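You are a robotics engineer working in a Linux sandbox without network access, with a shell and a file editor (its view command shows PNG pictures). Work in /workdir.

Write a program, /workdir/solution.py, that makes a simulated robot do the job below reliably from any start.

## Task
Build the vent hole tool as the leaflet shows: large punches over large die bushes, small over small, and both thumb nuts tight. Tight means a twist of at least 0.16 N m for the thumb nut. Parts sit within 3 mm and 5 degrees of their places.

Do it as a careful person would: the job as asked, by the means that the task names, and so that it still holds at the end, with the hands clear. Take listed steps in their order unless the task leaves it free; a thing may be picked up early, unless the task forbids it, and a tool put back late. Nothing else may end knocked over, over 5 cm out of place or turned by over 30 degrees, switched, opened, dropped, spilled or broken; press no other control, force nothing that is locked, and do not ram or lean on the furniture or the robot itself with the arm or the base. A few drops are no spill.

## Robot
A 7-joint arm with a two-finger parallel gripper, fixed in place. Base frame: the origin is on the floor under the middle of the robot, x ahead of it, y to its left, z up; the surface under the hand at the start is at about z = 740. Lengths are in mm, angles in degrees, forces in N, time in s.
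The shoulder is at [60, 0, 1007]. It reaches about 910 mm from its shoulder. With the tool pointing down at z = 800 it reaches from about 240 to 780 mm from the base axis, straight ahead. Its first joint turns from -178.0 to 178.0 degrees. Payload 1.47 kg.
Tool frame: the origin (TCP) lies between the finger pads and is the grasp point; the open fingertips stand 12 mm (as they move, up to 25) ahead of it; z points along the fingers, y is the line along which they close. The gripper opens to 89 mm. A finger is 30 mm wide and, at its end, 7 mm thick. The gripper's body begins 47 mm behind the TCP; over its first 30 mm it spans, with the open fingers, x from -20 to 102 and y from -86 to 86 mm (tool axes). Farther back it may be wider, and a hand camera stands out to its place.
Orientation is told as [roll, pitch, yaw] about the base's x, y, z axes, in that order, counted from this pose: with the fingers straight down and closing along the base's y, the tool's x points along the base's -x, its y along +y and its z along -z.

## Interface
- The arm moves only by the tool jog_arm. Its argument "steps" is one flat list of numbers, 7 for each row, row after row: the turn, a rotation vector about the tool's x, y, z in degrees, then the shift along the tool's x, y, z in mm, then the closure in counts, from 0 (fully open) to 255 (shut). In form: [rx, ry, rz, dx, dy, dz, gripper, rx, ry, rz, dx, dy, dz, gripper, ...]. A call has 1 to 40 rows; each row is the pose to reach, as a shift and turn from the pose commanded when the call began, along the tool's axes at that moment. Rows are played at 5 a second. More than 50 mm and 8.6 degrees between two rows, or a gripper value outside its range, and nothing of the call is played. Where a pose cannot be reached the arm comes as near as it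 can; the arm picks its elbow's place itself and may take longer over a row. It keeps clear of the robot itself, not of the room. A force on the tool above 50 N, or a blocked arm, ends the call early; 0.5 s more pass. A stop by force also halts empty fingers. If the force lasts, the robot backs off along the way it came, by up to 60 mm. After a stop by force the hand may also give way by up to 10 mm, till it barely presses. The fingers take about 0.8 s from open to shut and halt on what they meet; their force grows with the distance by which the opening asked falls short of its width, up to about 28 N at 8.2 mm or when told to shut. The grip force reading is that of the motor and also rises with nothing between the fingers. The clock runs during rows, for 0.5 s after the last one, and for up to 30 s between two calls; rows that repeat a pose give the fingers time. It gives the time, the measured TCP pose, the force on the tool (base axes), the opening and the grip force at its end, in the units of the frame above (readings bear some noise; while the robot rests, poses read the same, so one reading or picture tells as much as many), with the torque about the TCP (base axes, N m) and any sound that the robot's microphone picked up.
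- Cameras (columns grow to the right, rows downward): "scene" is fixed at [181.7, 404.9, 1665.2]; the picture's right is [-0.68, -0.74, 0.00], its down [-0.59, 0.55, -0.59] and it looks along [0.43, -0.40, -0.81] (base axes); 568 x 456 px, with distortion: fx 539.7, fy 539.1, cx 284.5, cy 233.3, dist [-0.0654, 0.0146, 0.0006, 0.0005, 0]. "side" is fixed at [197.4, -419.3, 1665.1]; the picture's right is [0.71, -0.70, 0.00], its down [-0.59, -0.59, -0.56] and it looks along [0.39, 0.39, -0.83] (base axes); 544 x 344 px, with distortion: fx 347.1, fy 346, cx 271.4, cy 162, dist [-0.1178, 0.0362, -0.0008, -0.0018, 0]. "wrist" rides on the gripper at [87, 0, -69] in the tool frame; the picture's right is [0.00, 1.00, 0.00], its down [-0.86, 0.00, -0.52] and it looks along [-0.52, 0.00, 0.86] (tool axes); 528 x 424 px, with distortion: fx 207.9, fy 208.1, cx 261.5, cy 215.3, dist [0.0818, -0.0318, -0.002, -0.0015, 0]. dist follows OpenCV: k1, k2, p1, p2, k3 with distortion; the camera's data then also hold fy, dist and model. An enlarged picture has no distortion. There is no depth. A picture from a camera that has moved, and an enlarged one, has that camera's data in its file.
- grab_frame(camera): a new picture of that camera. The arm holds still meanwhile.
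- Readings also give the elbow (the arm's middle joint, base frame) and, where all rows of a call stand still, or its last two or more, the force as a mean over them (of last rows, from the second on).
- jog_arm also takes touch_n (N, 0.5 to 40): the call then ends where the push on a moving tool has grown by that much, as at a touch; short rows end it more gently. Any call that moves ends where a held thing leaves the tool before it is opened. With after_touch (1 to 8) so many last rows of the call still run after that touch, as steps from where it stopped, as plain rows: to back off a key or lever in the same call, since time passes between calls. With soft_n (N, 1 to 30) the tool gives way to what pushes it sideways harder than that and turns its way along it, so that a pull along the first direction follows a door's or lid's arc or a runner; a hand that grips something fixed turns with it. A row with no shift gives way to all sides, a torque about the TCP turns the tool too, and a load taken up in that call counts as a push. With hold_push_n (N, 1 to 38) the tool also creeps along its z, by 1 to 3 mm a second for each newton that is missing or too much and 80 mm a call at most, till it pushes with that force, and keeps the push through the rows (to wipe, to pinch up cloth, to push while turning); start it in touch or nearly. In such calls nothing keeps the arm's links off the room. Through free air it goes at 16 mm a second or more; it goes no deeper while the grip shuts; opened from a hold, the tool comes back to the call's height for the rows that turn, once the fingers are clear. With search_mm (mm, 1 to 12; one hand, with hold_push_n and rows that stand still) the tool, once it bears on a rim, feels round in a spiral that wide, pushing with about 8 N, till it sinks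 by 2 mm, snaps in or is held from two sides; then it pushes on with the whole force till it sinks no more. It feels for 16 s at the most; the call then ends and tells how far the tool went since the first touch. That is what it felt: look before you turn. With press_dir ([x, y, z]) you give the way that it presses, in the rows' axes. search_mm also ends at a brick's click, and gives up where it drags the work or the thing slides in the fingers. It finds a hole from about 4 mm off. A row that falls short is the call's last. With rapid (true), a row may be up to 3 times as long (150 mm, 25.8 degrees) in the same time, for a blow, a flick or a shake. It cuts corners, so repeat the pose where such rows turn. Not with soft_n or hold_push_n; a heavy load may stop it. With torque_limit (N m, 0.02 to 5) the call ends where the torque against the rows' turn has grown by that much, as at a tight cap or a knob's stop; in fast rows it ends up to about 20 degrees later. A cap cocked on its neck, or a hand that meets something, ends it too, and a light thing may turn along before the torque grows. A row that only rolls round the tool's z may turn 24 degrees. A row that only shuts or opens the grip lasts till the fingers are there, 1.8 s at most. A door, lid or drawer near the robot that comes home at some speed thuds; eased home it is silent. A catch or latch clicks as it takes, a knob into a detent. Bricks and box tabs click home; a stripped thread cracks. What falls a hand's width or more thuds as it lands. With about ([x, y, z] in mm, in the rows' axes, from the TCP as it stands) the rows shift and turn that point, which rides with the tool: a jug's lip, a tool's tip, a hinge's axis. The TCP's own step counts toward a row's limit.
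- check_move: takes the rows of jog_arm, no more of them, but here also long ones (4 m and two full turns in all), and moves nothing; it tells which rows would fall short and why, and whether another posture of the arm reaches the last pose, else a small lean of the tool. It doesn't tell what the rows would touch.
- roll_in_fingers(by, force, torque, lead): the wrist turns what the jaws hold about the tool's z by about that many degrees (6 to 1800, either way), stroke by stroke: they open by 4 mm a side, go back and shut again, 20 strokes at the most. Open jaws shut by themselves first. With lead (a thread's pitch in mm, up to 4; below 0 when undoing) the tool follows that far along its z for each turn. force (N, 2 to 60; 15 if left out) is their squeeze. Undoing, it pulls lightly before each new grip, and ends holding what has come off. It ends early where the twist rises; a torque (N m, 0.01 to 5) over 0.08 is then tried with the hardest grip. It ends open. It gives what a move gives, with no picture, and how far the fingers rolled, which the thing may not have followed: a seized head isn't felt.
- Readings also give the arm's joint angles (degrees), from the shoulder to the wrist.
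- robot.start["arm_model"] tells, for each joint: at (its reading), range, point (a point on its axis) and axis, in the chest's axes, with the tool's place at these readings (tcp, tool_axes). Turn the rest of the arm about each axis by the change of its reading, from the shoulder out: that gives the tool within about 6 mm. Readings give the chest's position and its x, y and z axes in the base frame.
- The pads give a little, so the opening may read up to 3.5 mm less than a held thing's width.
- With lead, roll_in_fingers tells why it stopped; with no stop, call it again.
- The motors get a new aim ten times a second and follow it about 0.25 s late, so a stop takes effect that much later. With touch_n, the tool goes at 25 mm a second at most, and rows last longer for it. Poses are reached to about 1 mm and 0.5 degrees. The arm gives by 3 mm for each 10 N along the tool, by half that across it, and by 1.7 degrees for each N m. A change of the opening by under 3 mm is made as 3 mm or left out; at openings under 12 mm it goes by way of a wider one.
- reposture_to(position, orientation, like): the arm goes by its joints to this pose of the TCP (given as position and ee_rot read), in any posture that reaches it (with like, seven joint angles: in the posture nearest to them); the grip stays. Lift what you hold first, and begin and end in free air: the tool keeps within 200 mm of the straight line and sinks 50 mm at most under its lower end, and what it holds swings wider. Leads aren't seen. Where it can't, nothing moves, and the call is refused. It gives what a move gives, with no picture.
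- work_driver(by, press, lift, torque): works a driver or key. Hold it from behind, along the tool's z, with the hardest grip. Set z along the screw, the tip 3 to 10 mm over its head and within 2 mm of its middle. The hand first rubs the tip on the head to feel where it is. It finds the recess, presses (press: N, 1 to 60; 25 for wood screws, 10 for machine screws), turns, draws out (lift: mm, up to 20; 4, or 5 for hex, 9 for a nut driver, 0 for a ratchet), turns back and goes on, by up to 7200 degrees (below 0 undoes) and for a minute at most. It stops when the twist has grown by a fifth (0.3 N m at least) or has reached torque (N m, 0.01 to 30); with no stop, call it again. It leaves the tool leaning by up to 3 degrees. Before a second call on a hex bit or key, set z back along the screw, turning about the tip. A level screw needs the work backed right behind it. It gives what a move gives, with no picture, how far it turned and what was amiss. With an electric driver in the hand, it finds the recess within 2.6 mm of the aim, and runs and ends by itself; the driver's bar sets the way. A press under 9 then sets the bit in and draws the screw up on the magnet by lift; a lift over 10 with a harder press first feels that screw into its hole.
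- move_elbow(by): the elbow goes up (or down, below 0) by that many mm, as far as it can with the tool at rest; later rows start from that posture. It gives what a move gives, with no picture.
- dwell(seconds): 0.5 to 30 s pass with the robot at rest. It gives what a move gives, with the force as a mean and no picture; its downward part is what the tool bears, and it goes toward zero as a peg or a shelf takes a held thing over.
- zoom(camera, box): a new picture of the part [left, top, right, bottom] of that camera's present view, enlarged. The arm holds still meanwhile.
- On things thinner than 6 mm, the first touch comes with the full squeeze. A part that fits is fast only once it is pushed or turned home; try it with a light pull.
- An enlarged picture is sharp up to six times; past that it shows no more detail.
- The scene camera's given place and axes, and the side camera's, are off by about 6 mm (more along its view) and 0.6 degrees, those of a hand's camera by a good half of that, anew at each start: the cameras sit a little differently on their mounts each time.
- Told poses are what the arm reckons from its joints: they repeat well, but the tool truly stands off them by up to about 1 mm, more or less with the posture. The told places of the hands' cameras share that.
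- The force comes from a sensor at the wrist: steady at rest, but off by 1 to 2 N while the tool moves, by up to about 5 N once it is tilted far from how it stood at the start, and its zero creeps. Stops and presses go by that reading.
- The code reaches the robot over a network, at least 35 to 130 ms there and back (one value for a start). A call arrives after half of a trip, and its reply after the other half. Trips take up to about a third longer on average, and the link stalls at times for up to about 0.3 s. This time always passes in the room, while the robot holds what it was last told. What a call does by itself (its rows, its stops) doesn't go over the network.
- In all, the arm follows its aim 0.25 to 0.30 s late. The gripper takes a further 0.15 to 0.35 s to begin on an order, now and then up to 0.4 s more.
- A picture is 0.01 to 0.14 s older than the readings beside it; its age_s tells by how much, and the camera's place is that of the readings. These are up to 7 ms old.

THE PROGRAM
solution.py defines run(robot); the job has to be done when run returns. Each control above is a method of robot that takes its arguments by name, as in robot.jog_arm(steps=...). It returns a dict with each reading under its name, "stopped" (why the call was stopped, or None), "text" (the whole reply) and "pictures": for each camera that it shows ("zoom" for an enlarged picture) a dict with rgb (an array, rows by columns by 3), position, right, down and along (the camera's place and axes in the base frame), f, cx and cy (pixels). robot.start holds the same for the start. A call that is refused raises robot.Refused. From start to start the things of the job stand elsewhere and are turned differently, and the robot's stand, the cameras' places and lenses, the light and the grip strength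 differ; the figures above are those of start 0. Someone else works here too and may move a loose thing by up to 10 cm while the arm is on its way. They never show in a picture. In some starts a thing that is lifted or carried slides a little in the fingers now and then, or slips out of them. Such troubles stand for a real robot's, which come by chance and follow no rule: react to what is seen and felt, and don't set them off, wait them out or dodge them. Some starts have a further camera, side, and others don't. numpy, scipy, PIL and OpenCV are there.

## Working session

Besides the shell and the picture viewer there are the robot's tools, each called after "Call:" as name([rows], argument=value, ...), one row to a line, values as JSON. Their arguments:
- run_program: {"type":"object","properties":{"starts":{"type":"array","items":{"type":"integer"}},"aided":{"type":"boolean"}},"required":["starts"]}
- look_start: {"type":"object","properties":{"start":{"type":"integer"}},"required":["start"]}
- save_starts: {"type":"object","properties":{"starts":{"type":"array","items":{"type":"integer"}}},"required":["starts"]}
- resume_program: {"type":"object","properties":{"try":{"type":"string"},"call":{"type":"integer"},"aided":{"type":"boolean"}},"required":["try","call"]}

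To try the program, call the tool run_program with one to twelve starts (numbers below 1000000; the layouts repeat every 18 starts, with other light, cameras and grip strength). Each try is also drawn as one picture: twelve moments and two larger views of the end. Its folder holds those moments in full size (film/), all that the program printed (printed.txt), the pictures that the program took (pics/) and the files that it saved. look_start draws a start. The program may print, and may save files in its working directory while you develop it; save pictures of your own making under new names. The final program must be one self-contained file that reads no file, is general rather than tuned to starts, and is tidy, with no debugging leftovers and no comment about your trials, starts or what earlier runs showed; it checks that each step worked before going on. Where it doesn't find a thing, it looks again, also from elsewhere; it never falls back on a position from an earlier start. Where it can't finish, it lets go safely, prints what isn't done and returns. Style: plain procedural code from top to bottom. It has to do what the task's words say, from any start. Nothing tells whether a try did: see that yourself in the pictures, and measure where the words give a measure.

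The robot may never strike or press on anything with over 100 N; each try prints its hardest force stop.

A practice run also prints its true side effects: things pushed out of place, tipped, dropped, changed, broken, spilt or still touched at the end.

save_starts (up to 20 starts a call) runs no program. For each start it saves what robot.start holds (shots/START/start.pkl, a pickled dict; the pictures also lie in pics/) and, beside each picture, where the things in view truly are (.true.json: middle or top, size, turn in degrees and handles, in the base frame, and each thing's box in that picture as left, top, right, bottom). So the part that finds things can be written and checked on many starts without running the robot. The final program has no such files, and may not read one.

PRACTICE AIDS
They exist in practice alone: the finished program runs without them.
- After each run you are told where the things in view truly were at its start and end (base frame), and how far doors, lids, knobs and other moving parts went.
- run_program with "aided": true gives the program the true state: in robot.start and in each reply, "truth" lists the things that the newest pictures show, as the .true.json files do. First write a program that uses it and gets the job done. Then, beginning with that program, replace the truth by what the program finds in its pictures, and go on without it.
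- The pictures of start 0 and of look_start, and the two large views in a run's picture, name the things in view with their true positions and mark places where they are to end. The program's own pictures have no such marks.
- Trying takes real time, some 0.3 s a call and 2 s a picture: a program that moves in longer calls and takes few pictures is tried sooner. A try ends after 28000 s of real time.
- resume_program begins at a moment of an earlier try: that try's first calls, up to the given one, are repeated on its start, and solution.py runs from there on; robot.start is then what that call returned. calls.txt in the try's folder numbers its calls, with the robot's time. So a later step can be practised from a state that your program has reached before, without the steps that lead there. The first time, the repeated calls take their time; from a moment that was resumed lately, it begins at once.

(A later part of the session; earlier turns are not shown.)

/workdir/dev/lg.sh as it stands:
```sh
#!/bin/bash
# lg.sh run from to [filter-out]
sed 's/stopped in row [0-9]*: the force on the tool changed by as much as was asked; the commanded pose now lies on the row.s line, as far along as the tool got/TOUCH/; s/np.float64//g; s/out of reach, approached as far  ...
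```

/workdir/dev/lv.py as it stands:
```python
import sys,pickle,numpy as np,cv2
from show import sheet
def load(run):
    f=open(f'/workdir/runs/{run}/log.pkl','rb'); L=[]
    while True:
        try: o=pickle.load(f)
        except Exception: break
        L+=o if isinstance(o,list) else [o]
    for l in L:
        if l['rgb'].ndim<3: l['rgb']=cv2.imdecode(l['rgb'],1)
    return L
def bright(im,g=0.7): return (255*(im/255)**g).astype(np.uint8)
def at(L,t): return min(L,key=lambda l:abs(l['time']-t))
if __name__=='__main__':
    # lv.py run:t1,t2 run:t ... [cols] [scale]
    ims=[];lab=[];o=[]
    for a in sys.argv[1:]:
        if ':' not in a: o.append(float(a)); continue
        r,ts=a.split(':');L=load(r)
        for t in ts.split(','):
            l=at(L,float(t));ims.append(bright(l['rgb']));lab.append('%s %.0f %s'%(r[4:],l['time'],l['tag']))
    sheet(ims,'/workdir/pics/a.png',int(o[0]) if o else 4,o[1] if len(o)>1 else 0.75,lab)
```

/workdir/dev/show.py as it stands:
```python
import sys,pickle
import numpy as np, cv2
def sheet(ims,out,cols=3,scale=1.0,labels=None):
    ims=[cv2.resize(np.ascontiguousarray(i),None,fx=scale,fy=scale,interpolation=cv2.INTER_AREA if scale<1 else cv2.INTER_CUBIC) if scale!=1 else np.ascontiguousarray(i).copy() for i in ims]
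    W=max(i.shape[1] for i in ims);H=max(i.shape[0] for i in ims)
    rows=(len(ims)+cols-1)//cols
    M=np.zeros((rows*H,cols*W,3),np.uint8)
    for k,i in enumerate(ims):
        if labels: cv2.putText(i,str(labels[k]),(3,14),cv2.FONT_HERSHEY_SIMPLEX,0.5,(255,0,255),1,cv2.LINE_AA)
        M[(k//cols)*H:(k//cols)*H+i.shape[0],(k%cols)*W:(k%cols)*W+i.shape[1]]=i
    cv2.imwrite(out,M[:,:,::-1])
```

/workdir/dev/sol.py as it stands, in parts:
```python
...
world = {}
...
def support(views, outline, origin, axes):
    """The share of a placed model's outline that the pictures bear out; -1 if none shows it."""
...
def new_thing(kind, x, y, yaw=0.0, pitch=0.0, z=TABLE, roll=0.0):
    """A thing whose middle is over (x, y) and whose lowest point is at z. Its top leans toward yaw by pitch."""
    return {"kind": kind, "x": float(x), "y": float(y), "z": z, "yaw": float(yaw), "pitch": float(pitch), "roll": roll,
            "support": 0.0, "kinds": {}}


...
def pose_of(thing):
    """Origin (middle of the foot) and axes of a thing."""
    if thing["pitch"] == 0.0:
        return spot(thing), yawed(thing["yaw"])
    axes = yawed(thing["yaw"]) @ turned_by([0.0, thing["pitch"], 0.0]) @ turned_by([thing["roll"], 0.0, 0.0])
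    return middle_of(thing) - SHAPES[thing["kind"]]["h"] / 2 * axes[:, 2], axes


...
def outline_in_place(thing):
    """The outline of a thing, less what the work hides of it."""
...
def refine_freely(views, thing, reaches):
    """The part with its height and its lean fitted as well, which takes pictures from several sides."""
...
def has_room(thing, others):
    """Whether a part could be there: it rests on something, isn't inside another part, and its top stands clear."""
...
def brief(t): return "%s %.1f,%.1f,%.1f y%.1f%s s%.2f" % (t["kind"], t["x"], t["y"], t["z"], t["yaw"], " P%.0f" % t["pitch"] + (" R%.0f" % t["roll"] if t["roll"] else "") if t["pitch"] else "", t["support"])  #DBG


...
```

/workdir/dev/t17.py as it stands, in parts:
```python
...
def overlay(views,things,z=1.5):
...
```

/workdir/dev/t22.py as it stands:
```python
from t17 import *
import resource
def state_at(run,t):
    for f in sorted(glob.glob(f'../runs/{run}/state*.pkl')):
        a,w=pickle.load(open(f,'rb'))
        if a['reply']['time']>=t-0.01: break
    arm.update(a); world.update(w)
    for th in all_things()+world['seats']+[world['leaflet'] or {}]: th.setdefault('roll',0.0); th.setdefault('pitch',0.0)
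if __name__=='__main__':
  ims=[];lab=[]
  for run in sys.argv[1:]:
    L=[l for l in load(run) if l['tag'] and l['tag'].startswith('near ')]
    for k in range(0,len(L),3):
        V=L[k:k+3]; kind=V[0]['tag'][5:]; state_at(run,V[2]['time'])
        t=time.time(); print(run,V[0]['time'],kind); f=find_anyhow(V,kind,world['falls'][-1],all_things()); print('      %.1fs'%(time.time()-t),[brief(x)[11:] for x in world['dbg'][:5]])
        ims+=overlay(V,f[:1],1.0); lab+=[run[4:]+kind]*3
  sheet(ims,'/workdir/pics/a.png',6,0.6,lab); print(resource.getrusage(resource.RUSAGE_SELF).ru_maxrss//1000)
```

Call:
run_program(starts=[96,97,98,99,100,101,102,103,104,105,106,107])

```text
start 96: the program ran to its end; ended at 1761 s after 986 calls; force stops 0; side effects: none; picture: runs/039_start96/film.png
truly, at the start (base frame, mm): large die bush middle [415.0, 306.0, 751.0], turned 28.0 degrees; large spring sleeve middle [762.0, -235.0, 751.0], turned -3.0 degrees; large punch middle [501.0, -272.0, 760.0], turned -67.0 degrees; small die bush middle [485.0, 541.0, 751.0], turned -63.0 degrees; small spring sleeve middle [630.0, 148.0, 751.0], turned 73.0 degrees; small punch middle [541.0, -171.0, 760.0], turned 0.0 degrees; large die bush middle [505.0, 208.0, 751.0], turned -155.0 degrees; large spring sleeve middle [605.0, -93.0, 751.0], turned -137.0 degrees; large punch middle [546.0, -342.0, 760.0], turned -125.0 degrees; small die bush middle [549.0, 278.0, 751.0], turned -157.0 degrees; small spring sleeve middle [553.0, -86.0, 751.0], turned -160.0 degrees; small punch middle [801.0, -280.0, 760.0], turned 144.0 degrees; punch guide middle [574.0, 425.0, 746.0], turned -78.0 degrees; striker bar middle [733.0, 442.0, 745.0], turned -81.0 degrees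; brass spacer middle [627.0, -33.0, 747.0], turned 18.0 degrees; buffer ring middle [491.0, -58.0, 744.0], turned -93.0 degrees
truly, at the end (base frame, mm): large die bush middle [560.0, 150.0, 761.0], turned -105.0 degrees; large spring sleeve middle [560.0, 151.0, 796.0], turned 134.0 degrees; large punch middle [560.0, 84.0, 796.0], turned 25.0 degrees; small spring sleeve middle [559.0, 50.0, 796.0], turned 144.0 degrees; small punch middle [560.0, 50.0, 796.0], turned 80.0 degrees; large die bush middle [560.0, 83.0, 761.0], turned -76.0 degrees; large spring sleeve middle [560.0, 84.0, 796.0], turned -69.0 degrees; large punch middle [560.0, 151.0, 796.0], turned -99.0 degrees; small spring sleeve middle [560.0, 116.0, 796.0], turned 120.0 degrees; small punch middle [560.0, 116.0, 796.0], turned 11.0 degrees; punch guide middle [560.0, 100.0, 782.0], turned -90.0 degrees; striker bar middle [560.0, 99.0, 822.0], turned 90.0 degrees; brass spacer middle [560.0, 16.0, 769.0], turned 24.0 degrees; buffer ring middle [560.0, 184.0, 831.0], turned -62.0 degrees; brass spacer middle [560.0, 184.0, 769.0], turned -88.0 degrees; buffer ring middle [560.0, 16.0, 831.0], turned 37.0 degrees
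mem 342 built 20 surveys 9 t 1761.2

start 97: the program ran to its end; ended at 1595 s after 843 calls; force stops 0; side effects: none; picture: runs/039_start97/film.png
truly, at the start (base frame, mm): large die bush middle [621.0, 188.0, 751.0], turned 0.0 degrees; large spring sleeve middle [442.0, 43.0, 751.0], turned 127.0 degrees; large punch middle [504.0, -315.0, 760.0], turned 68.0 degrees; small die bush middle [614.0, 300.0, 751.0], turned -42.0 degrees; small spring sleeve middle [399.0, -3.0, 751.0], turned -74.0 degrees; small punch middle [623.0, -248.0, 760.0], turned -50.0 degrees; large die bush middle [555.0, 54.0, 751.0], turned -128.0 degrees; large spring sleeve middle [557.0, -392.0, 751.0], turned -64.0 degrees; large punch middle [498.0, -161.0, 760.0], turned -113.0 degrees; small die bush middle [482.0, 38.0, 751.0], turned -179.0 degrees; small spring sleeve middle [725.0, -50.0, 751.0], turned 16.0 degrees; small punch middle [690.0, -52.0, 760.0], turned 163.0 degrees; punch guide middle [470.0, 449.0, 746.0], turned -75.0 degrees; striker bar middle [697.0, 363.0, 745.0], turned 108.0 degrees; brass spacer middle [551.0, 4.0, 747.0], turned -78.0 degrees; buffer ring middle [533.0, 200.0, 744.0], turned 110.0 degrees
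truly, at the end (base frame, mm): large die bush middle [610.0, 34.0, 761.0], turned -4.0 degrees; large spring sleeve middle [610.0, 100.0, 796.0], turned 40.0 degrees; large punch middle [610.0, 100.0, 796.0], turned -58.0 degrees; small die bush middle [610.0, 0.0, 761.0], turned 19.0 degrees; small spring sleeve middle [610.0, 0.0, 796.0], turned -6.0 degrees; small punch middle [610.0, 0.0, 796.0], turned 26.0 degrees; large die bush middle [610.0, 100.0, 761.0], turned 144.0 degrees; large spring sleeve middle [610.0, 33.0, 796.0], turned -95.0 degrees; large punch middle [610.0, 34.0, 796.0], turned -30.0 degrees; small die bush middle [610.0, 66.0, 761.0], turned 98.0 degrees; small spring sleeve middle [610.0, 66.0, 796.0], turned -71.0 degrees; small punch middle [610.0, 66.0, 796.0], turned -118.0 degrees; punch guide middle [610.0, 50.0, 782.0], turned -90.0 degrees; striker bar middle [610.0, 50.0, 822.0], turned -90.0 degrees; brass spacer middle [610.0, 134.0, 769.0], turned -48.0 degrees; buffer ring middle [610.0, 134.0, 831.0], turned 102.0 degrees
mem 337 built 20 surveys 7 t 1594.5

start 98: the program ran to its end; ended at 1624 s after 843 calls; force stops 0; side effects: none; picture: runs/039_start98/film.png
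truly, at the start (base frame, mm): large die bush middle [507.0, 307.0, 751.0], turned 175.0 degrees; large spring sleeve middle [443.0, 152.0, 751.0], turned -40.0 degrees; large punch middle [635.0, 306.0, 760.0], turned -151.0 degrees; small die bush middle [645.0, 398.0, 751.0], turned 178.0 degrees; small spring sleeve middle [631.0, 196.0, 751.0], turned -150.0 degrees; small punch middle [687.0, 308.0, 760.0], turned 40.0 degrees; large die bush middle [725.0, 547.0, 751.0], turned -171.0 degrees; large spring sleeve middle [770.0, 40.0, 751.0], turned 20.0 degrees; large punch middle [729.0, -24.0, 760.0], turned -102.0 degrees; small die bush middle [528.0, 732.0, 751.0], turned -155.0 degrees; small spring sleeve middle [495.0, 33.0, 751.0], turned -30.0 degrees; small punch middle [536.0, 8.0, 760.0], turned -117.0 degrees; punch guide middle [456.0, 534.0, 746.0], turned -102.0 degrees; striker bar middle [602.0, 605.0, 745.0], turned -90.0 degrees; brass spacer middle [616.0, 116.0, 747.0], turned 14.0 degrees; buffer ring middle [658.0, 239.0, 744.0], turned -73.0 degrees
truly, at the end (base frame, mm): 
mem 338 built 20 surveys 7 t 1623.7

start 99: the program ran to its end; ended at 2011 s after 1160 calls; force stops 0; side effects: none; picture: runs/039_start99/film.png
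truly, at the start (base frame, mm): large die bush middle [594.0, 20.0, 751.0], turned -65.0 degrees; large spring sleeve middle [627.0, 157.0, 751.0], turned 114.0 degrees; large punch middle [388.0, -253.0, 760.0], turned -167.0 degrees; small die bush middle [405.0, 264.0, 751.0], turned -145.0 degrees; small spring sleeve middle [794.0, -118.0, 751.0], turned -132.0 degrees; small punch middle [489.0, -270.0, 760.0], turned -117.0 degrees; large die bush middle [426.0, 580.0, 751.0], turned 149.0 degrees; large spring sleeve middle [556.0, 62.0, 751.0], turned 90.0 degrees; large punch middle [677.0, 194.0, 760.0], turned 149.0 degrees; small die bush middle [484.0, 421.0, 751.0], turned -146.0 degrees; small spring sleeve middle [524.0, -71.0, 751.0], turned 64.0 degrees; small punch middle [515.0, 59.0, 760.0], turned -167.0 degrees; punch guide middle [589.0, 553.0, 746.0], turned -76.0 degrees; striker bar middle [725.0, 462.0, 745.0], turned -76.0 degrees; brass spacer middle [438.0, 196.0, 747.0], turned -11.0 degrees; buffer ring middle [808.0, -72.0, 744.0], turned 41.0 degrees
truly, at the end (base frame, mm): large die bush middle [559.0, 250.0, 761.0], turned 93.0 degrees; large spring sleeve middle [560.0, 184.0, 796.0], turned 166.0 degrees; large punch middle [561.0, 250.0, 796.0], turned -92.0 degrees; small die bush middle [560.0, 150.0, 761.0], turned -91.0 degrees; small spring sleeve middle [560.0, 150.0, 796.0], turned -55.0 degrees; small punch middle [560.0, 150.0, 796.0], turned -25.0 degrees; large die bush middle [560.0, 184.0, 761.0], turned 159.0 degrees; large spring sleeve middle [560.0, 250.0, 796.0], turned 98.0 degrees; large punch middle [560.0, 184.0, 796.0], turned 141.0 degrees; small spring sleeve middle [560.0, 216.0, 796.0],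 turned -35.0 degrees; small punch middle [560.0, 216.0, 796.0], turned -100.0 degrees; punch guide middle [560.0, 200.0, 782.0], turned -90.0 degrees; striker bar middle [560.0, 200.0, 822.0], turned 90.0 degrees; brass spacer middle [560.0, 116.0, 769.0], turned -24.0 degrees; buffer ring middle [560.0, 116.0, 831.0], turned 50.0 degrees; brass spacer middle [560.0, 284.0, 769.0], turned 79.0 degrees
mem 336 built 20 surveys 12 t 2010.9

start 100: the program ran to its end; ended at 1166 s after 598 calls; force stops 0; side effects: none; picture: runs/039_start100/film.png
truly, at the start (base frame, mm): large die bush middle [614.0, 277.0, 751.0], turned -95.0 degrees; large spring sleeve middle [574.0, -102.0, 751.0], turned -14.0 degrees; large punch middle [552.0, 2.0, 760.0], turned 113.0 degrees; small die bush middle [348.0, 589.0, 751.0], turned 115.0 degrees; small spring sleeve middle [629.0, 176.0, 751.0], turned -42.0 degrees; small punch middle [672.0, 5.0, 760.0], turned 173.0 degrees; large die bush middle [615.0, 604.0, 751.0], turned -143.0 degrees; large spring sleeve middle [521.0, -214.0, 751.0], turned -161.0 degrees; large punch middle [563.0, -222.0, 760.0], turned -147.0 degrees; small die bush middle [475.0, 408.0, 751.0], turned 17.0 degrees; small spring sleeve middle [556.0, 39.0, 751.0], turned 3.0 degrees; small punch middle [529.0, -112.0, 760.0], turned 3.0 degrees; punch guide middle [609.0, 465.0, 746.0], turned -98.0 degrees; striker bar middle [718.0, 434.0, 745.0], turned -114.0 degrees; brass spacer middle [375.0, 531.0, 747.0], turned -156.0 degrees; buffer ring middle [495.0, -75.0, 744.0], turned -103.0 degrees
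truly, at the end (base frame, mm): large die bush middle [560.0, 184.0, 761.0], turned -39.0 degrees; large spring sleeve middle [560.0, 184.0, 796.0], turned 72.0 degrees; large punch middle [559.0, 184.0, 796.0], turned 173.0 degrees; small die bush middle [560.0, 216.0, 761.0], turned -32.0 degrees; small spring sleeve middle [560.0, 151.0, 796.0], turned 10.0 degrees; small punch middle [560.0, 216.0, 796.0], turned -105.0 degrees; large die bush middle [560.0, 250.0, 761.0], turned 80.0 degrees; large spring sleeve middle [559.0, 251.0, 796.0], turned 144.0 degrees; large punch middle [560.0, 251.0, 796.0], turned 177.0 degrees; small die bush middle [560.0, 150.0, 761.0], turned 63.0 degrees; small spring sleeve middle [560.0, 216.0, 796.0], turned -144.0 degrees; small punch middle [560.0, 151.0, 796.0], turned 69.0 degrees; punch guide middle [560.0, 200.0, 782.0], turned -90.0 degrees; striker bar middle [560.0, 200.0, 822.0], turned 90.0 degrees; brass spacer middle [560.0, 284.0, 769.0], turned -149.0 degrees; buffer ring middle [560.0, 116.0, 831.0], turned -105.0 degrees
mem 317 built 20 surveys 4 t 1166.4

start 101: the program ran to its end; ended at 1639 s after 891 calls; force stops 0; side effects: none; picture: runs/039_start101/film.png
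truly, at the start (base frame, mm): large die bush middle [500.0, 378.0, 751.0], turned 171.0 degrees; large spring sleeve middle [710.0, -1.0, 751.0], turned 164.0 degrees; large punch middle [519.0, -112.0, 760.0], turned 99.0 degrees; small die bush middle [554.0, 28.0, 751.0], turned 157.0 degrees; small spring sleeve middle [741.0, -55.0, 751.0], turned 160.0 degrees; small punch middle [805.0, -163.0, 760.0], turned 20.0 degrees; large die bush middle [762.0, 171.0, 751.0], turned 129.0 degrees; large spring sleeve middle [785.0, -53.0, 751.0], turned 10.0 degrees; large punch middle [565.0, -375.0, 760.0], turned -164.0 degrees; small die bush middle [638.0, 168.0, 751.0], turned -65.0 degrees; small spring sleeve middle [616.0, -101.0, 751.0], turned -57.0 degrees; small punch middle [709.0, 46.0, 760.0], turned 98.0 degrees; punch guide middle [576.0, 432.0, 746.0], turned 86.0 degrees; striker bar middle [799.0, 397.0, 745.0], turned -75.0 degrees; brass spacer middle [601.0, 242.0, 747.0], turned 95.0 degrees; buffer ring middle [664.0, 57.0, 744.0], turned 154.0 degrees
truly, at the end (base frame, mm): large die bush middle [610.0, 34.0, 761.0], turned -162.0 degrees; large spring sleeve middle [611.0, 34.0, 796.0], turned -130.0 degrees; large punch middle [611.0, 34.0, 796.0], turned 165.0 degrees; small die bush middle [610.0, 66.0, 761.0], turned 63.0 degrees; small spring sleeve middle [611.0, 66.0, 796.0], turned 144.0 degrees; small punch middle [611.0, 66.0, 796.0], turned 108.0 degrees; large die bush middle [610.0, 100.0, 761.0], turned -177.0 degrees; large spring sleeve middle [610.0, 100.0, 796.0], turned -87.0 degrees; large punch middle [611.0, 100.0, 796.0], turned 93.0 degrees; small spring sleeve middle [610.0, 0.0, 796.0], turned 80.0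 degrees; small punch middle [610.0, 0.0, 796.0], turned 154.0 degrees; punch guide middle [610.0, 50.0, 782.0], turned -90.0 degrees; striker bar middle [610.0, 50.0, 822.0], turned -90.0 degrees; brass spacer middle [610.0, -34.0, 769.0], turned 75.0 degrees; buffer ring middle [610.0, -34.0, 831.0], turned 154.0 degrees; brass spacer middle [610.0, 134.0, 769.0], turned 111.0 degrees
mem 332 built 20 surveys 8 t 1638.9

start 102: the program ran to its end; ended at 1391 s after 729 calls; force stops 0; side effects: none; picture: runs/039_start102/film.png
truly, at the start (base frame, mm): large die bush middle [541.0, 176.0, 751.0], turned 179.0 degrees; large spring sleeve middle [498.0, -384.0, 751.0], turned 92.0 degrees; large punch middle [649.0, -121.0, 760.0], turned 112.0 degrees; small die bush middle [710.0, 28.0, 751.0], turned 78.0 degrees; small spring sleeve middle [599.0, -499.0, 751.0], turned -107.0 degrees; small punch middle [461.0, -307.0, 760.0], turned -166.0 degrees; large die bush middle [416.0, 135.0, 751.0], turned 118.0 degrees; large spring sleeve middle [757.0, -358.0, 751.0], turned -17.0 degrees; large punch middle [790.0, -246.0, 760.0], turned -178.0 degrees; small die bush middle [442.0, 44.0, 751.0], turned -11.0 degrees; small spring sleeve middle [545.0, -194.0, 751.0], turned 131.0 degrees; small punch middle [755.0, -72.0, 760.0], turned 179.0 degrees; punch guide middle [634.0, 308.0, 746.0], turned -91.0 degrees; striker bar middle [709.0, 315.0, 745.0], turned -81.0 degrees; brass spacer middle [506.0, 340.0, 747.0], turned -39.0 degrees; buffer ring middle [446.0, -79.0, 744.0], turned -70.0 degrees
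truly, at the end (base frame, mm): large die bush middle [561.0, -16.0, 761.0], turned 91.0 degrees; large spring sleeve middle [560.0, -15.0, 796.0], turned -160.0 degrees; large punch middle [560.0, -15.0, 796.0], turned 64.0 degrees; small spring sleeve middle [560.0, 17.0, 796.0], turned -155.0 degrees; large die bush middle [560.0, 50.0, 761.0], turned 8.0 degrees; large spring sleeve middle [560.0, 51.0, 796.0], turned -65.0 degrees; large punch middle [560.0, 51.0, 796.0], turned 140.0 degrees; small spring sleeve middle [559.0, -49.0, 796.0], turned -148.0 degrees; punch guide middle [560.0, 0.0, 782.0], turned -90.0 degrees; striker bar middle [560.0, 0.0, 822.0], turned 90.0 degrees; brass spacer middle [560.0, -84.0, 769.0], turned -81.0 degrees; buffer ring middle [560.0, 84.0, 831.0], turned -29.0 degrees; brass spacer middle [560.0, 84.0, 769.0], turned -31.0 degrees; buffer ring middle [560.0, -84.0, 831.0], turned -19.0 degrees; thumb nut middle [560.0, 84.0, 844.0], turned -138.0 degrees; thumb nut middle [560.0, -84.0, 844.0], turned 111.0 degrees
mem 344 built 20 surveys 5 t 1391.3

start 103: the program ran to its end; ended at 1408 s after 743 calls; force stops 0; side effects: none; picture: runs/039_start103/film.png
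truly, at the start (base frame, mm): large die bush middle [676.0, -79.0, 751.0], turned -72.0 degrees; large spring sleeve middle [755.0, -175.0, 751.0], turned -20.0 degrees; large punch middle [621.0, 36.0, 760.0], turned 58.0 degrees; small die bush middle [366.0, -3.0, 751.0], turned -134.0 degrees; small spring sleeve middle [560.0, -196.0, 751.0], turned -136.0 degrees; small punch middle [646.0, -432.0, 760.0], turned -132.0 degrees; large die bush middle [539.0, 364.0, 751.0], turned 40.0 degrees; large spring sleeve middle [418.0, -343.0, 751.0], turned 77.0 degrees; large punch middle [386.0, -288.0, 760.0], turned -166.0 degrees; small die bush middle [505.0, 101.0, 751.0], turned -33.0 degrees; small spring sleeve middle [485.0, -213.0, 751.0], turned 33.0 degrees; small punch middle [493.0, -141.0, 760.0], turned 9.0 degrees; punch guide middle [453.0, 330.0, 746.0], turned -86.0 degrees; striker bar middle [659.0, 173.0, 745.0], turned -100.0 degrees; brass spacer middle [753.0, 147.0, 747.0], turned -25.0 degrees; buffer ring middle [668.0, 21.0, 744.0], turned -133.0 degrees
truly, at the end (base frame, mm): large die bush middle [560.0, -16.0, 761.0], turned -125.0 degrees; large spring sleeve middle [560.0, -15.0, 796.0], turned -23.0 degrees; large punch middle [560.0, -15.0, 796.0], turned -6.0 degrees; large die bush middle [560.0, 50.0, 761.0], turned -89.0 degrees; large spring sleeve middle [560.0, 51.0, 796.0], turned 52.0 degrees; small spring sleeve middle [560.0, 16.0, 796.0], turned 148.0 degrees; punch guide middle [560.0, 0.0, 782.0], turned -90.0 degrees; striker bar middle [560.0, 0.0, 822.0], turned -90.0 degrees; brass spacer middle [560.0, 84.0, 769.0], turned -61.0 degrees; buffer ring middle [560.0, -84.0, 831.0], turned -143.0 degrees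; buffer ring middle [560.0, 84.0, 831.0], turned 143.0 degrees; thumb nut middle [560.0, 84.0, 844.0], turned -57.0 degrees; thumb nut middle [560.0, -84.0, 844.0], turned -81.0 degrees; leaflet middle [894.0, -10.0, 873.0], turned -90.0 degrees
mem 337 built 20 surveys 7 t 1408.0

start 104: the program ran to its end; ended at 1297 s after 655 calls; force stops 0; side effects: none; picture: runs/039_start104/film.png
truly, at the start (base frame, mm): large die bush middle [634.0, 79.0, 751.0], turned -4.0 degrees; large spring sleeve middle [457.0, -12.0, 751.0], turned 105.0 degrees; large punch middle [662.0, 120.0, 760.0], turned -93.0 degrees; small die bush middle [631.0, 322.0, 751.0], turned -180.0 degrees; small spring sleeve middle [612.0, 170.0, 751.0], turned 125.0 degrees; small punch middle [728.0, 93.0, 760.0], turned 33.0 degrees; large die bush middle [538.0, 366.0, 751.0], turned 5.0 degrees; large spring sleeve middle [586.0, -257.0, 751.0], turned -135.0 degrees; large punch middle [787.0, -182.0, 760.0], turned 79.0 degrees; small die bush middle [551.0, 423.0, 751.0], turned -87.0 degrees; small spring sleeve middle [633.0, 37.0, 751.0], turned 44.0 degrees; small punch middle [543.0, -171.0, 760.0], turned -163.0 degrees; punch guide middle [697.0, 520.0, 746.0], turned 46.0 degrees; striker bar middle [808.0, 370.0, 745.0], turned -171.0 degrees; brass spacer middle [486.0, -83.0, 747.0], turned 143.0 degrees; buffer ring middle [490.0, 249.0, 744.0], turned 175.0 degrees
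truly, at the end (base frame, mm): large die bush middle [560.0, 150.0, 761.0], turned -102.0 degrees; large spring sleeve middle [560.0, 84.0, 796.0], turned -179.0 degrees; large punch middle [561.0, 84.0, 796.0], turned -44.0 degrees; small die bush middle [560.0, 50.0, 761.0], turned -121.0 degrees; small spring sleeve middle [560.0, 116.0, 796.0], turned -156.0 degrees; small punch middle [560.0, 116.0, 796.0], turned 102.0 degrees; large die bush middle [560.0, 84.0, 761.0], turned 24.0 degrees; large spring sleeve middle [560.0, 150.0, 796.0], turned -177.0 degrees; large punch middle [561.0, 150.0, 796.0], turned 33.0 degrees; small die bush middle [560.0, 116.0, 761.0], turned 150.0 degrees; small spring sleeve middle [560.0, 50.0, 796.0], turned 97.0 degrees; small punch middle [560.0, 50.0, 796.0], turned -84.0 degrees; punch guide middle [560.0, 100.0, 782.0], turned -90.0 degrees; striker bar middle [560.0, 100.0, 822.0], turned -90.0 degrees; brass spacer middle [560.0, 184.0, 769.0], turned 154.0 degrees; buffer ring middle [560.0, 184.0, 831.0], turned 166.0 degrees
mem 338 built 20 surveys 5 t 1296.6

start 105: the program ran to its end; ended at 1713 s after 935 calls; force stops 0; side effects: none; picture: runs/039_start105/film.png
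truly, at the start (base frame, mm): large die bush middle [639.0, 13.0, 751.0], turned -172.0 degrees; large spring sleeve middle [615.0, -116.0, 751.0], turned -17.0 degrees; large punch middle [678.0, -50.0, 760.0], turned 172.0 degrees; small die bush middle [565.0, 340.0, 751.0], turned -25.0 degrees; small spring sleeve middle [704.0, -123.0, 751.0], turned -115.0 degrees; small punch middle [461.0, -19.0, 760.0], turned -150.0 degrees; large die bush middle [720.0, 121.0, 751.0], turned 131.0 degrees; large spring sleeve middle [530.0, -119.0, 751.0], turned -72.0 degrees; large punch middle [531.0, -357.0, 760.0], turned 21.0 degrees; small die bush middle [654.0, 315.0, 751.0], turned 71.0 degrees; small spring sleeve middle [809.0, -307.0, 751.0], turned 8.0 degrees; small punch middle [628.0, -395.0, 760.0], turned 122.0 degrees; punch guide middle [428.0, 197.0, 746.0], turned 157.0 degrees; striker bar middle [606.0, 470.0, 745.0], turned -62.0 degrees; brass spacer middle [867.0, 306.0, 747.0], turned -114.0 degrees; buffer ring middle [649.0, 219.0, 744.0], turned -25.0 degrees
truly, at the end (base frame, mm): large die bush middle [560.0, -16.0, 761.0], turned 126.0 degrees; large spring sleeve middle [559.0, 51.0, 796.0], turned 139.0 degrees; large punch middle [560.0, -15.0, 796.0], turned 147.0 degrees; small spring sleeve middle [560.0, 17.0, 796.0], turned 168.0 degrees; small punch middle [560.0, -49.0, 796.0], turned -86.0 degrees; large die bush middle [560.0, 51.0, 761.0], turned -39.0 degrees; large spring sleeve middle [559.0, -15.0, 796.0], turned -49.0 degrees; large punch middle [560.0, 51.0, 796.0], turned -81.0 degrees; small die bush middle [560.0, -50.0, 761.0], turned 133.0 degrees; small spring sleeve middle [560.0, -50.0, 796.0],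 turned 102.0 degrees; small punch middle [560.0, 17.0, 796.0], turned 177.0 degrees; punch guide middle [560.0, 0.0, 782.0], turned -90.0 degrees; striker bar middle [560.0, -1.0, 822.0], turned -90.0 degrees; brass spacer middle [560.0, -84.0, 769.0], turned 84.0 degrees; buffer ring middle [560.0, 84.0, 831.0], turned -33.0 degrees; brass spacer middle [560.0, 84.0, 769.0], turned 171.0 degrees
mem 336 built 20 surveys 8 t 1713.4

start 106: the program ran to its end; ended at 1869 s after 794 calls; force stops 0; side effects: none; picture: runs/039_start106/film.png
truly, at the start (base frame, mm): large die bush middle [758.0, 79.0, 751.0], turned 161.0 degrees; large spring sleeve middle [455.0, -464.0, 751.0], turned 11.0 degrees; large punch middle [795.0, -79.0, 760.0], turned -16.0 degrees; small die bush middle [728.0, 157.0, 751.0], turned 127.0 degrees; small spring sleeve middle [539.0, -213.0, 751.0], turned -140.0 degrees; small punch middle [544.0, 89.0, 760.0], turned 89.0 degrees; large die bush middle [489.0, 364.0, 751.0], turned -35.0 degrees; large spring sleeve middle [615.0, -214.0, 751.0], turned -168.0 degrees; large punch middle [645.0, -287.0, 760.0], turned -162.0 degrees; small die bush middle [694.0, 81.0, 751.0], turned -169.0 degrees; small spring sleeve middle [674.0, -47.0, 751.0], turned 116.0 degrees; small punch middle [431.0, -115.0, 760.0], turned 28.0 degrees; punch guide middle [662.0, 269.0, 746.0], turned -86.0 degrees; striker bar middle [805.0, 332.0, 745.0], turned 49.0 degrees; brass spacer middle [572.0, 278.0, 747.0], turned 133.0 degrees; buffer ring middle [533.0, 161.0, 744.0], turned 72.0 degrees
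truly, at the end (base frame, mm): large die bush middle [758.0, 79.0, 751.0], turned 161.0 degrees; large spring sleeve middle [455.0, -464.0, 751.0], turned 11.0 degrees; large punch middle [795.0, -79.0, 760.0], turned -16.0 degrees; small die bush middle [728.0, 157.0, 751.0], turned 127.0 degrees; small spring sleeve middle [539.0, -213.0, 751.0], turned -140.0 degrees; small punch middle [544.0, 89.0, 760.0], turned 89.0 degrees; large die bush middle [611.0, -16.0, 761.0], turned 0.0 degrees; large spring sleeve middle [615.0, -214.0, 751.0], turned -168.0 degrees; large punch middle [645.0, -287.0, 760.0], turned -162.0 degrees; small die bush middle [610.0, -50.0, 761.0], turned -91.0 degrees; small spring sleeve middle [674.0, -47.0, 751.0], turned 116.0 degrees; small punch middle [431.0, -115.0, 760.0], turned 28.0 degrees; punch guide middle [662.0, 269.0, 746.0], turned -86.0 degrees; striker bar middle [805.0, 332.0, 745.0], turned 49.0 degrees; brass spacer middle [572.0, 278.0, 747.0], turned 133.0 degrees; buffer ring middle [533.0, 161.0, 744.0], turned 72.0 degrees
Not done: large die bush, small die bush, large die bush, brass spacer, brass spacer, punch guide, small spring sleeve, large spring sleeve, small spring sleeve, large spring sleeve, small punch, large punch, small punch, large punch, striker bar, buffer ring, buffer ring, thumb nut, thumb nut
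mem 340 built 1 surveys 9 t 1869.2

start 107: the program ran to its end; ended at 1541 s after 831 calls; force stops 0; side effects: none; picture: runs/039_start107/film.png
truly, at the start (base frame, mm): large die bush middle [699.0, 176.0, 751.0], turned -119.0 degrees; large spring sleeve middle [728.0, 87.0, 751.0], turned 116.0 degrees; large punch middle [602.0, 59.0, 760.0], turned 4.0 degrees; small die bush middle [542.0, 336.0, 751.0], turned -4.0 degrees; small spring sleeve middle [756.0, -152.0, 751.0], turned 105.0 degrees; small punch middle [655.0, -370.0, 760.0], turned -93.0 degrees; large die bush middle [565.0, 426.0, 751.0], turned 25.0 degrees; large spring sleeve middle [506.0, -24.0, 751.0], turned -165.0 degrees; large punch middle [775.0, -318.0, 760.0], turned 96.0 degrees; small die bush middle [376.0, 230.0, 751.0], turned 3.0 degrees; small spring sleeve middle [614.0, 133.0, 751.0], turned 76.0 degrees; small punch middle [699.0, 30.0, 760.0], turned 23.0 degrees; punch guide middle [531.0, 562.0, 746.0], turned -133.0 degrees; striker bar middle [738.0, 509.0, 745.0], turned 102.0 degrees; brass spacer middle [602.0, 329.0, 747.0], turned -168.0 degrees; buffer ring middle [723.0, 337.0, 744.0], turned -99.0 degrees
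truly, at the end (base frame, mm): large die bush middle [560.0, 84.0, 761.0], turned -75.0 degrees; large spring sleeve middle [561.0, 151.0, 796.0], turned -4.0 degrees; large punch middle [560.0, 150.0, 796.0], turned -54.0 degrees; small die bush middle [560.0, 50.0, 761.0], turned 53.0 degrees; small spring sleeve middle [560.0, 116.0, 796.0], turned 27.0 degrees; small punch middle [560.0, 50.0, 796.0], turned -1.0 degrees; large die bush middle [560.0, 150.0, 761.0], turned -105.0 degrees; large spring sleeve middle [560.0, 84.0, 796.0], turned -118.0 degrees; large punch middle [560.0, 84.0, 796.0], turned 180.0 degrees; small die bush middle [560.0, 116.0, 761.0], turned -127.0 degrees; small spring sleeve middle [560.0, 50.0, 796.0], turned 172.0 degrees; small punch middle [561.0, 116.0, 796.0], turned 95.0 degrees; punch guide middle [560.0, 100.0, 782.0], turned -90.0 degrees; striker bar middle [560.0, 100.0, 822.0], turned 90.0 degrees; brass spacer middle [560.0, 16.0, 769.0], turned 158.0 degrees; buffer ring middle [560.0, 16.0, 831.0], turned -126.0 degrees
mem 338 built 20 surveys 8 t 1541.4
```

```bash
cd /workdir; W=230 dev/lg.sh 039_start106 0 700 | head -90
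```

```text
  40.2 base base 609.8,-0.1,739.4 y90.0 s0.64 [-1.45  1.62 -3.24  0.15 -0.21 -0.23]
  40.2 seek large spring sleeve [' 263.0,-349.0,740.0 y156.0 P90 s0.37']
  62.6  look large spring sleeve 263.0,-349.0,740.0 y156.0 P90 s0.37 -> large spring sleeve 254.0,-356.5,740.0 y0.0 P90 s0.41 ['large spring sleeve 254.0,-356.5,740.0 y0.0 P90 s0.41']
  75.4 anyhow 60 []
  89.1 anyhow 60 ['large spring sleeve 733.5,-374.0,751.6 y179.4 P90 s0.42']
  99.5  look large spring sleeve 733.5,-374.0,751.6 y179.4 P90 s0.42 -> large spring sleeve 734.2,-374.3,747.6 y-180.0 P80 s0.43 ['brass spacer 723.6,-374.3,749.7 y-0.3 P90 s0.27']
 116.1 anyhow 60 []
 128.8 anyhow 60 []
 128.8 STEP 0 small die bush try 1 call 69
 135.8  look small die bush 693.4,80.9,740.0 y0.0 s0.82 -> small die bush 694.5,80.9,740.0 y0.0 s0.81 ['small punch 696.1,81.7,740.0 y0.0 s0.76']
 139.8  grasp room 6.0 cost 0.0 turn 0 tilt 0 slide 0 z 14.0 True
 139.8  hover [-0.01 -0.09  0.  ] yaw 0.0 s0.71
 144.2  taken gap 15.2 force 21.4 err [-0.34  0.1  -0.21]
 144.2    in hand [-0.08] s0.79
 149.8  held [0.01] s0.88 [ 0.02 -0.27] s0.87 gap 15.2 force 20.7
 149.8   pocket [ 0.    0.31 12.  ]
 151.8   lined up [-0.    0.25  3.2 ] yaw 0 0.0 j3 32
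 155.3   down 0 [0.3  0.62 0.3 ] [-0.3, 0.2, 0.6]
 159.1  seated None [0.21 0.32 0.  ] s0.91
 159.1 STEP 1 large die bush try 1 call 87
 163.4  look large die bush 489.1,363.6,740.0 y0.0 s0.76 -> large die bush 488.7,363.5,740.0 y0.0 s0.80 ['large punch 490.3,365.0,740.0 y0.0 s0.72']
 166.8  grasp room 6.0 cost 0.0 turn 0 tilt 0 slide 0 z 14.0 True
 166.8  hover [0.24 0.35 0.  ] yaw 0.0 s0.76
 171.1  taken gap 20.7 force 20.7 err [-0.58 -0.35 -0.18]
 171.1    in hand [0.45] s0.74
 180.0 INJECT large die bush 20/28 [609.2 -15.4 827.6]
 180.0  FALL [609.2 -15.4 827.6]
 180.0 STEP 1 large die bush try 2 call 100
 197.8 seek large die bush [' 239.0,-202.0,740.0 y84.0 P90 s0.40', ' 776.0,209.0,740.0 y72.0 P90 s0.31', ' 240.5,-307.0,740.0 y0.0 P90 s0.31', ' 240.5,-290.5,740.0 y0.0 P90 s0.29']
 216.6  look large die bush 239.0,-202.0,740.0 y84.0 P90 s0.40 -> large punch 235.5,-184.0,740.0 y264.0 P84 s0.27 []
 223.3  look large die bush 776.0,209.0,740.0 y72.0 P90 s0.31 -> large die bush 780.0,210.0,740.0 y68.0 P90 s0.31 ['large die bush 780.0,210.0,740.0 y68.0 P90 s0.31']
 231.1  look large die bush 240.5,-307.0,740.0 y0.0 P90 s0.31 -> nothing
 234.4  look large die bush 240.5,-290.5,740.0 y0.0 P90 s0.29 -> nothing
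 239.5  look large die bush 401.0,-625.0,740.0 y168.0 P90 s0.35 -> buffer ring 404.0,-628.0,740.0 y92.0 P90 s0.39 ['small punch 414.0,-627.5,740.0 y352.0 P84 s0.29']
 245.6  upright [-75.0, -6.6, 78.1, 143.9, 33.8, 5.4, -26.0] [-75.0, -6.6, 78.1, 143.9, 33.8, 5.4, -26.0]
 253.2   came [-2.6, 17.0, 2.2, 105.5, -11.1, 54.6, 74.7]
 258.0 anyhow 60 ['large die bush 611.3,-16.3,752.4 y-179.7 P90 s0.47']
 279.4  look large die bush 611.3,-16.3,752.4 y-179.7 P90 s0.47 -> large die bush 611.5,-16.5,755.2 y178.5 P90 s0.56 ['small die bush 610.4,-19.7,754.0 y-179.3 P81 s0.38']
 279.4 STEP 1 large die bush try 3 call 151
 295.8  upright [-120.7, -43.0, 103.6, 101.5, 37.4, 65.6, 43.0] [-120.7, -43.0, 103.6, 101.5, 37.4, 65.6, 43.0]
 304.8   came [-1.8, 16.6, -1.0, 103.5, 10.2, 57.0, -73.8]
 304.8  look large die bush 611.5,-16.5,755.2 y178.5 P90 s0.56 -> large die bush 610.8,-16.2,753.3 y-179.5 P78 s0.55 ['small die bush 610.6,-15.8,747.5 y-1.1 P78 s0.40']
 324.1  grasp room 3.3 cost 9.0 turn -88 tilt 0 slide 0 z 25.3 False
 328.4  missed, gap 0.0
 332.6 STEP 1 large die bush try 4 call 168
 350.4 seek large die bush [' 244.8,368.0,740.0 y0.0 s0.43', ' 239.0,188.0,740.0 y24.0 P90 s0.32', ' 728.0,-623.5,740.0 y0.0 P90 s0.34', ' 239.0,456.5,740.0 y72.0 P90 s0.30']
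 367.0  look small die bush 244.8,368.0,740.0 y0.0 s0.43 -> small die bush 248.1,362.4,740.0 y0.0 s0.10 ['large punch 251.4,366.3,740.0 y0.0 s0.15']
 371.5  look large die bush 239.0,188.0,740.0 y24.0 P90 s0.32 -> nothing
 380.1  look large die bush 728.0,-623.5,740.0 y0.0 P90 s0.34 -> buffer ring 714.0,-627.0,740.0 y88.0 P90 s0.44 ['large punch 729.5,-630.0,740.0 y180.0 P84 s0.26']
 389.2  upright [-58.3, 68.2, 35.6, 46.3, -47.1, 33.6, 19.1] [-68.7, 17.1, 129.4, 152.6, -53.3, 9.3, 40.2]
 396.8   came [66.3, -13.1, 2.8, 157.1, 2.5, 3.2, -1.6]
 396.8  look large die bush 239.0,456.5,740.0 y72.0 P90 s0.30 -> buffer ring 236.0,440.5,740.0 y0.0 P90 s0.42 ['buffer ring 235.5,462.5,740.0 y0.0 P90 s0.41']
 406.1  look large die bush 239.0,-532.0,740.0 y0.0 P90 s0.31 -> small punch 237.5,-543.0,740.0 y96.0 P84 s0.30 ['large punch 235.5,-533.5,740.0 y96.0 P84 s0.26']
 420.7 anyhow 60 ['large die bush 610.8,-15.8,754.0 y2.1 P90 s0.56']
 441.3  look large die bush 610.8,-15.8,754.0 y2.1 P90 s0.56 -> large die bush 610.2,-16.2,752.7 y179.8 P77 s0.53 ['small die bush 609.5,-13.8,749.7 y179.8 P82 s0.42']
 459.8 anyhow 60 ['large die bush 735.0,-205.2,747.3 y-0.8 P90 s0.42']
 477.0  look large die bush 735.0,-205.2,747.3 y-0.8 P90 s0.42 -> large die bush 733.5,-206.8,751.5 y-179.5 P90 s0.27 ['small die bush 733.3,-203.3,733.4 y0.5 P90 s0.25']
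 496.0 anyhow 60 ['large die bush 658.5,317.7,739.7 y-85.4 P10 s0.37', 'large die bush 662.2,253.7,740.0 y-22.6 s0.36']
 513.5  look large die bush 658.5,317.7,739.7 y-85.4 P10 s0.37 -> buffer ring 658.9,318.0,739.3 y148.1 P8 s0.72 ['large die bush 657.7,318.7,726.6 y-23.1 s0.60']
 525.2  look large die bush 662.2,253.7,740.0 y-22.6 s0.36 -> large die bush 664.6,253.5,740.0 y-22.6 s0.91 ['large die bush 664.6,253.5,740.0 y-22.6 s0.91']
 525.2 STEP 1 large die bush try 5 call 245
 535.9  look large die bush 610.2,-16.2,752.7 y179.8 P77 s0.53 -> large die bush 610.7,-16.0,752.3 y176.4 P90 s0.53 ['small die bush 609.6,-13.8,750.3 y177.1 P81 s0.40']
 535.9  no grasp
 535.9  slide large die bush 610.7,-16.0,752.3 y176.4 P90 s0.53 [610.69 -15.98 798.55] 0.0 0.0 [1. 0. 0.]
 558.2   pressed [ 0.61 -0.12 -3.35] [-0.1, -0.7, 2.3]
 560.8   slid [31.81 -0.02 -5.15] [-0.4, -0.8, 0.6]
 562.7  FALL [643.  -16.  819.3]
 562.7 STEP 1 large die bush try 6 call 257
 581.1 seek large die bush [' 942.5,240.5,740.0 y24.0 P90 s0.38', ' 233.0,383.0,740.0 y0.0 P90 s0.35', ' 240.5,-332.5,740.0 y0.0 P90 s0.32', ' 239.0,-205.0,740.0 y0.0 P90 s0.29']
 598.7  look large die bush 942.5,240.5,740.0 y24.0 P90 s0.38 -> nothing
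 605.6  upright [14.8, 56.1, 0.5, 69.1, -0.9, 5.9, 0.5] [-92.3, 25.3, 154.3, 158.9, -26.4, 20.7, 18.8]
 614.1   came [63.6, -23.6, 2.4, 159.7, 2.1, 19.1, -1.4]
 614.1  look large die bush 233.0,383.0,740.0 y0.0 P90 s0.35 -> large die bush 230.0,391.0,740.0 y0.0 P90 s0.26 []
 622.8  look large die bush 240.5,-332.5,740.0 y0.0 P90 s0.32 -> nothing
 626.8  look large die bush 239.0,-205.0,740.0 y0.0 P90 s0.29 -> large punch 236.5,-186.5,740.0 y260.0 P84 s0.28 ['small punch 237.5,-211.5,740.0 y96.0 P84 s0.26']
 632.8  look large die bush 702.5,-626.5,740.0 y0.0 P90 s0.34 -> buffer ring 715.5,-627.0,740.0 y92.0 P90 s0.43 ['small punch 707.5,-627.5,740.0 y352.0 P84 s0.27']
 646.7 anyhow 60 ['large die bush 611.0,-16.5,758.8 y-179.8 P90 s0.53']
 659.0  upright [-54.5, 45.5, 69.4, 94.6, -38.0, 65.5, -44.2] [-116.6, 9.9, 111.1, 142.3, -35.8, 10.0, 27.4]
 666.7   came [-1.9, -4.4, 0.2, 144.3, 0.1, 7.1, -0.1]
 674.8  look large die bush 611.0,-16.5,758.8 y-179.8 P90 s0.53 -> large die bush 610.5,-16.3,752.6 y179.0 P82 s0.57 ['small die bush 610.1,-19.5,755.3 y-179.7 P78 s0.38']
 674.8 STEP 1 large die bush try 7 call 313
 696.6  look large die bush 610.5,-16.3,752.6 y179.0 P82 s0.57 -> large die bush 610.4,-16.4,753.4 y178.7 P81 s0.56 ['small die bush 609.6,-13.9,748.9 y-179.3 P82 s0.42']
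```

```bash
cd /workdir/dev; python3 - <<'E'
from lv import *
L=load('039_start106')
print([(round(l['time'],1),l['tag']) for l in L if 235<l['time']<330])
V=[l for l in L if 245<l['time']<330][:9]
sheet([bright(l['rgb']) for l in V],'/workdir/pics/a.png',3,0.85,['%.0f %s'%(l['time'],l['tag']) for l in V])
E
```

```text
[(239.5, 'look large die bush'), (245.6, 'near'), (253.2, 'near'), (258.0, 'near'), (271.4, 'look large die bush'), (274.6, 'look large die bush'), (279.4, 'look large die bush'), (292.6, 'look large die bush'), (295.8, 'look large die bush'), (304.8, 'look large die bush')]
```

View /workdir/pics/a.png

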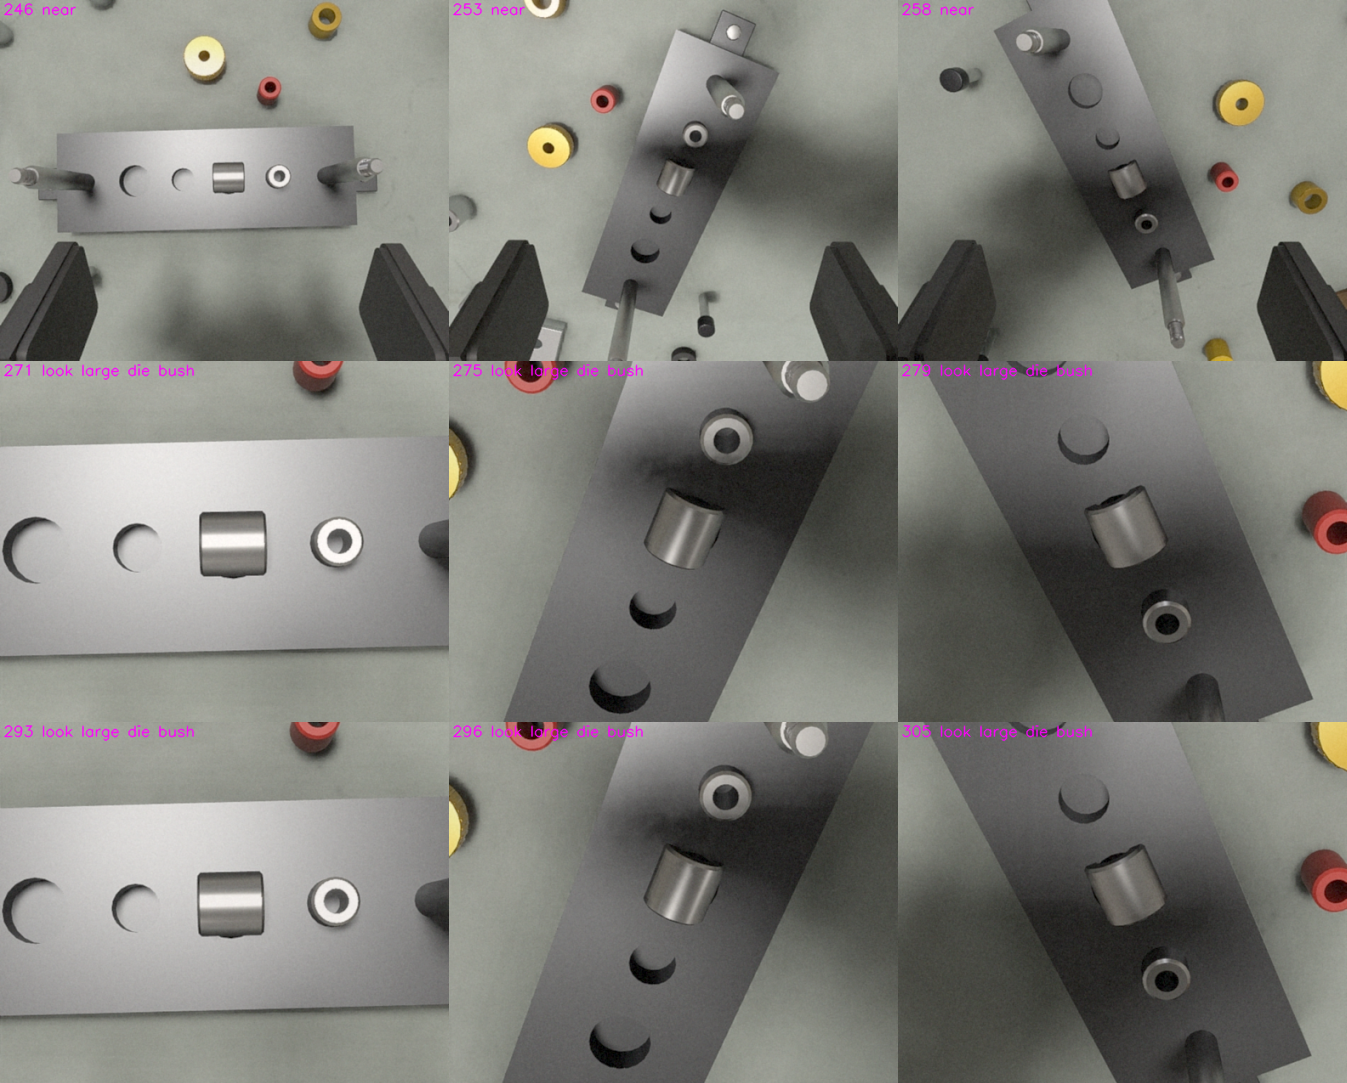

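```bash
cd /workdir/dev; cat > t42.py <<'E'
from t22 import *
run='039_start106'
state_at(run,279)
L=load(run)
for t0,t1 in ((245,260),(270,280),(290,306),(425,442)):
  V=[l for l in L if t0<l['time']<t1]
  print(len(V))
  for yaw,z in ((90,750),(90,753),(0,750),(0,753)):
    th=new_thing('large die bush',610,-16,yaw,90,z)
    s0=support(V,outline_in_place(th),*pose_of(th))
    f=refine_freely(V,refine_freely(V,th,(3.0,2.0)),(1.5,0.8,0.5)); print('  ',yaw,z,'%.2f'%s0,brief(f),has_room(f,world['fixed']+world['built']))
V=[l for l in L if 270<l['time']<280]
th=new_thing('large die bush',610,-16,90,90,750)
f=refine_freely(V,refine_freely(V,th,(3.0,2.0)),(1.5,0.8,0.5))
sheet(overlay(V,[f]),'/workdir/pics/a.png',3,0.6,['']*3)
E
python3 t42.py
```

```text
3
   90 750 0.50 large die bush 610.5,-16.1,748.3 y-90.5 P90 s0.52 True
   90 753 0.30 large die bush 610.5,-16.2,748.5 y-90.3 P90 s0.51 True
   0 750 0.30 large die bush 611.4,-16.2,752.2 y-179.5 P90 s0.46 True
   0 753 0.43 large die bush 611.2,-16.3,752.4 y-179.9 P90 s0.47 True
3
   90 750 0.52 large die bush 610.3,-16.4,748.9 y-90.5 P90 s0.67 True
   90 753 0.37 large die bush 610.3,-16.3,749.2 y89.3 P90 s0.66 True
   0 750 0.41 large die bush 610.5,-16.3,752.5 y-179.6 P90 s0.50 True
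   0 753 0.45 large die bush 610.8,-16.2,752.4 y-179.3 P90 s0.49 True
3
   90 750 0.51 large die bush 610.4,-16.3,748.8 y-90.5 P90 s0.68 True
   90 753 0.31 large die bush 610.4,-16.3,748.8 y-90.5 P90 s0.68 True
   0 750 0.32 large die bush 611.2,-16.2,752.6 y179.0 P90 s0.50 True
   0 753 0.46 large die bush 611.2,-16.2,752.5 y179.6 P90 s0.47 True
3
   90 750 0.58 large die bush 610.0,-16.4,749.0 y89.8 P90 s0.66 True
   90 753 0.32 large die bush 610.0,-16.4,749.0 y89.8 P90 s0.66 True
   0 750 0.40 large die bush 610.8,-16.2,752.6 y179.6 P83 s0.50 True
   0 753 0.48 large die bush 610.3,-16.2,753.1 y179.3 P90 s0.41 True
```

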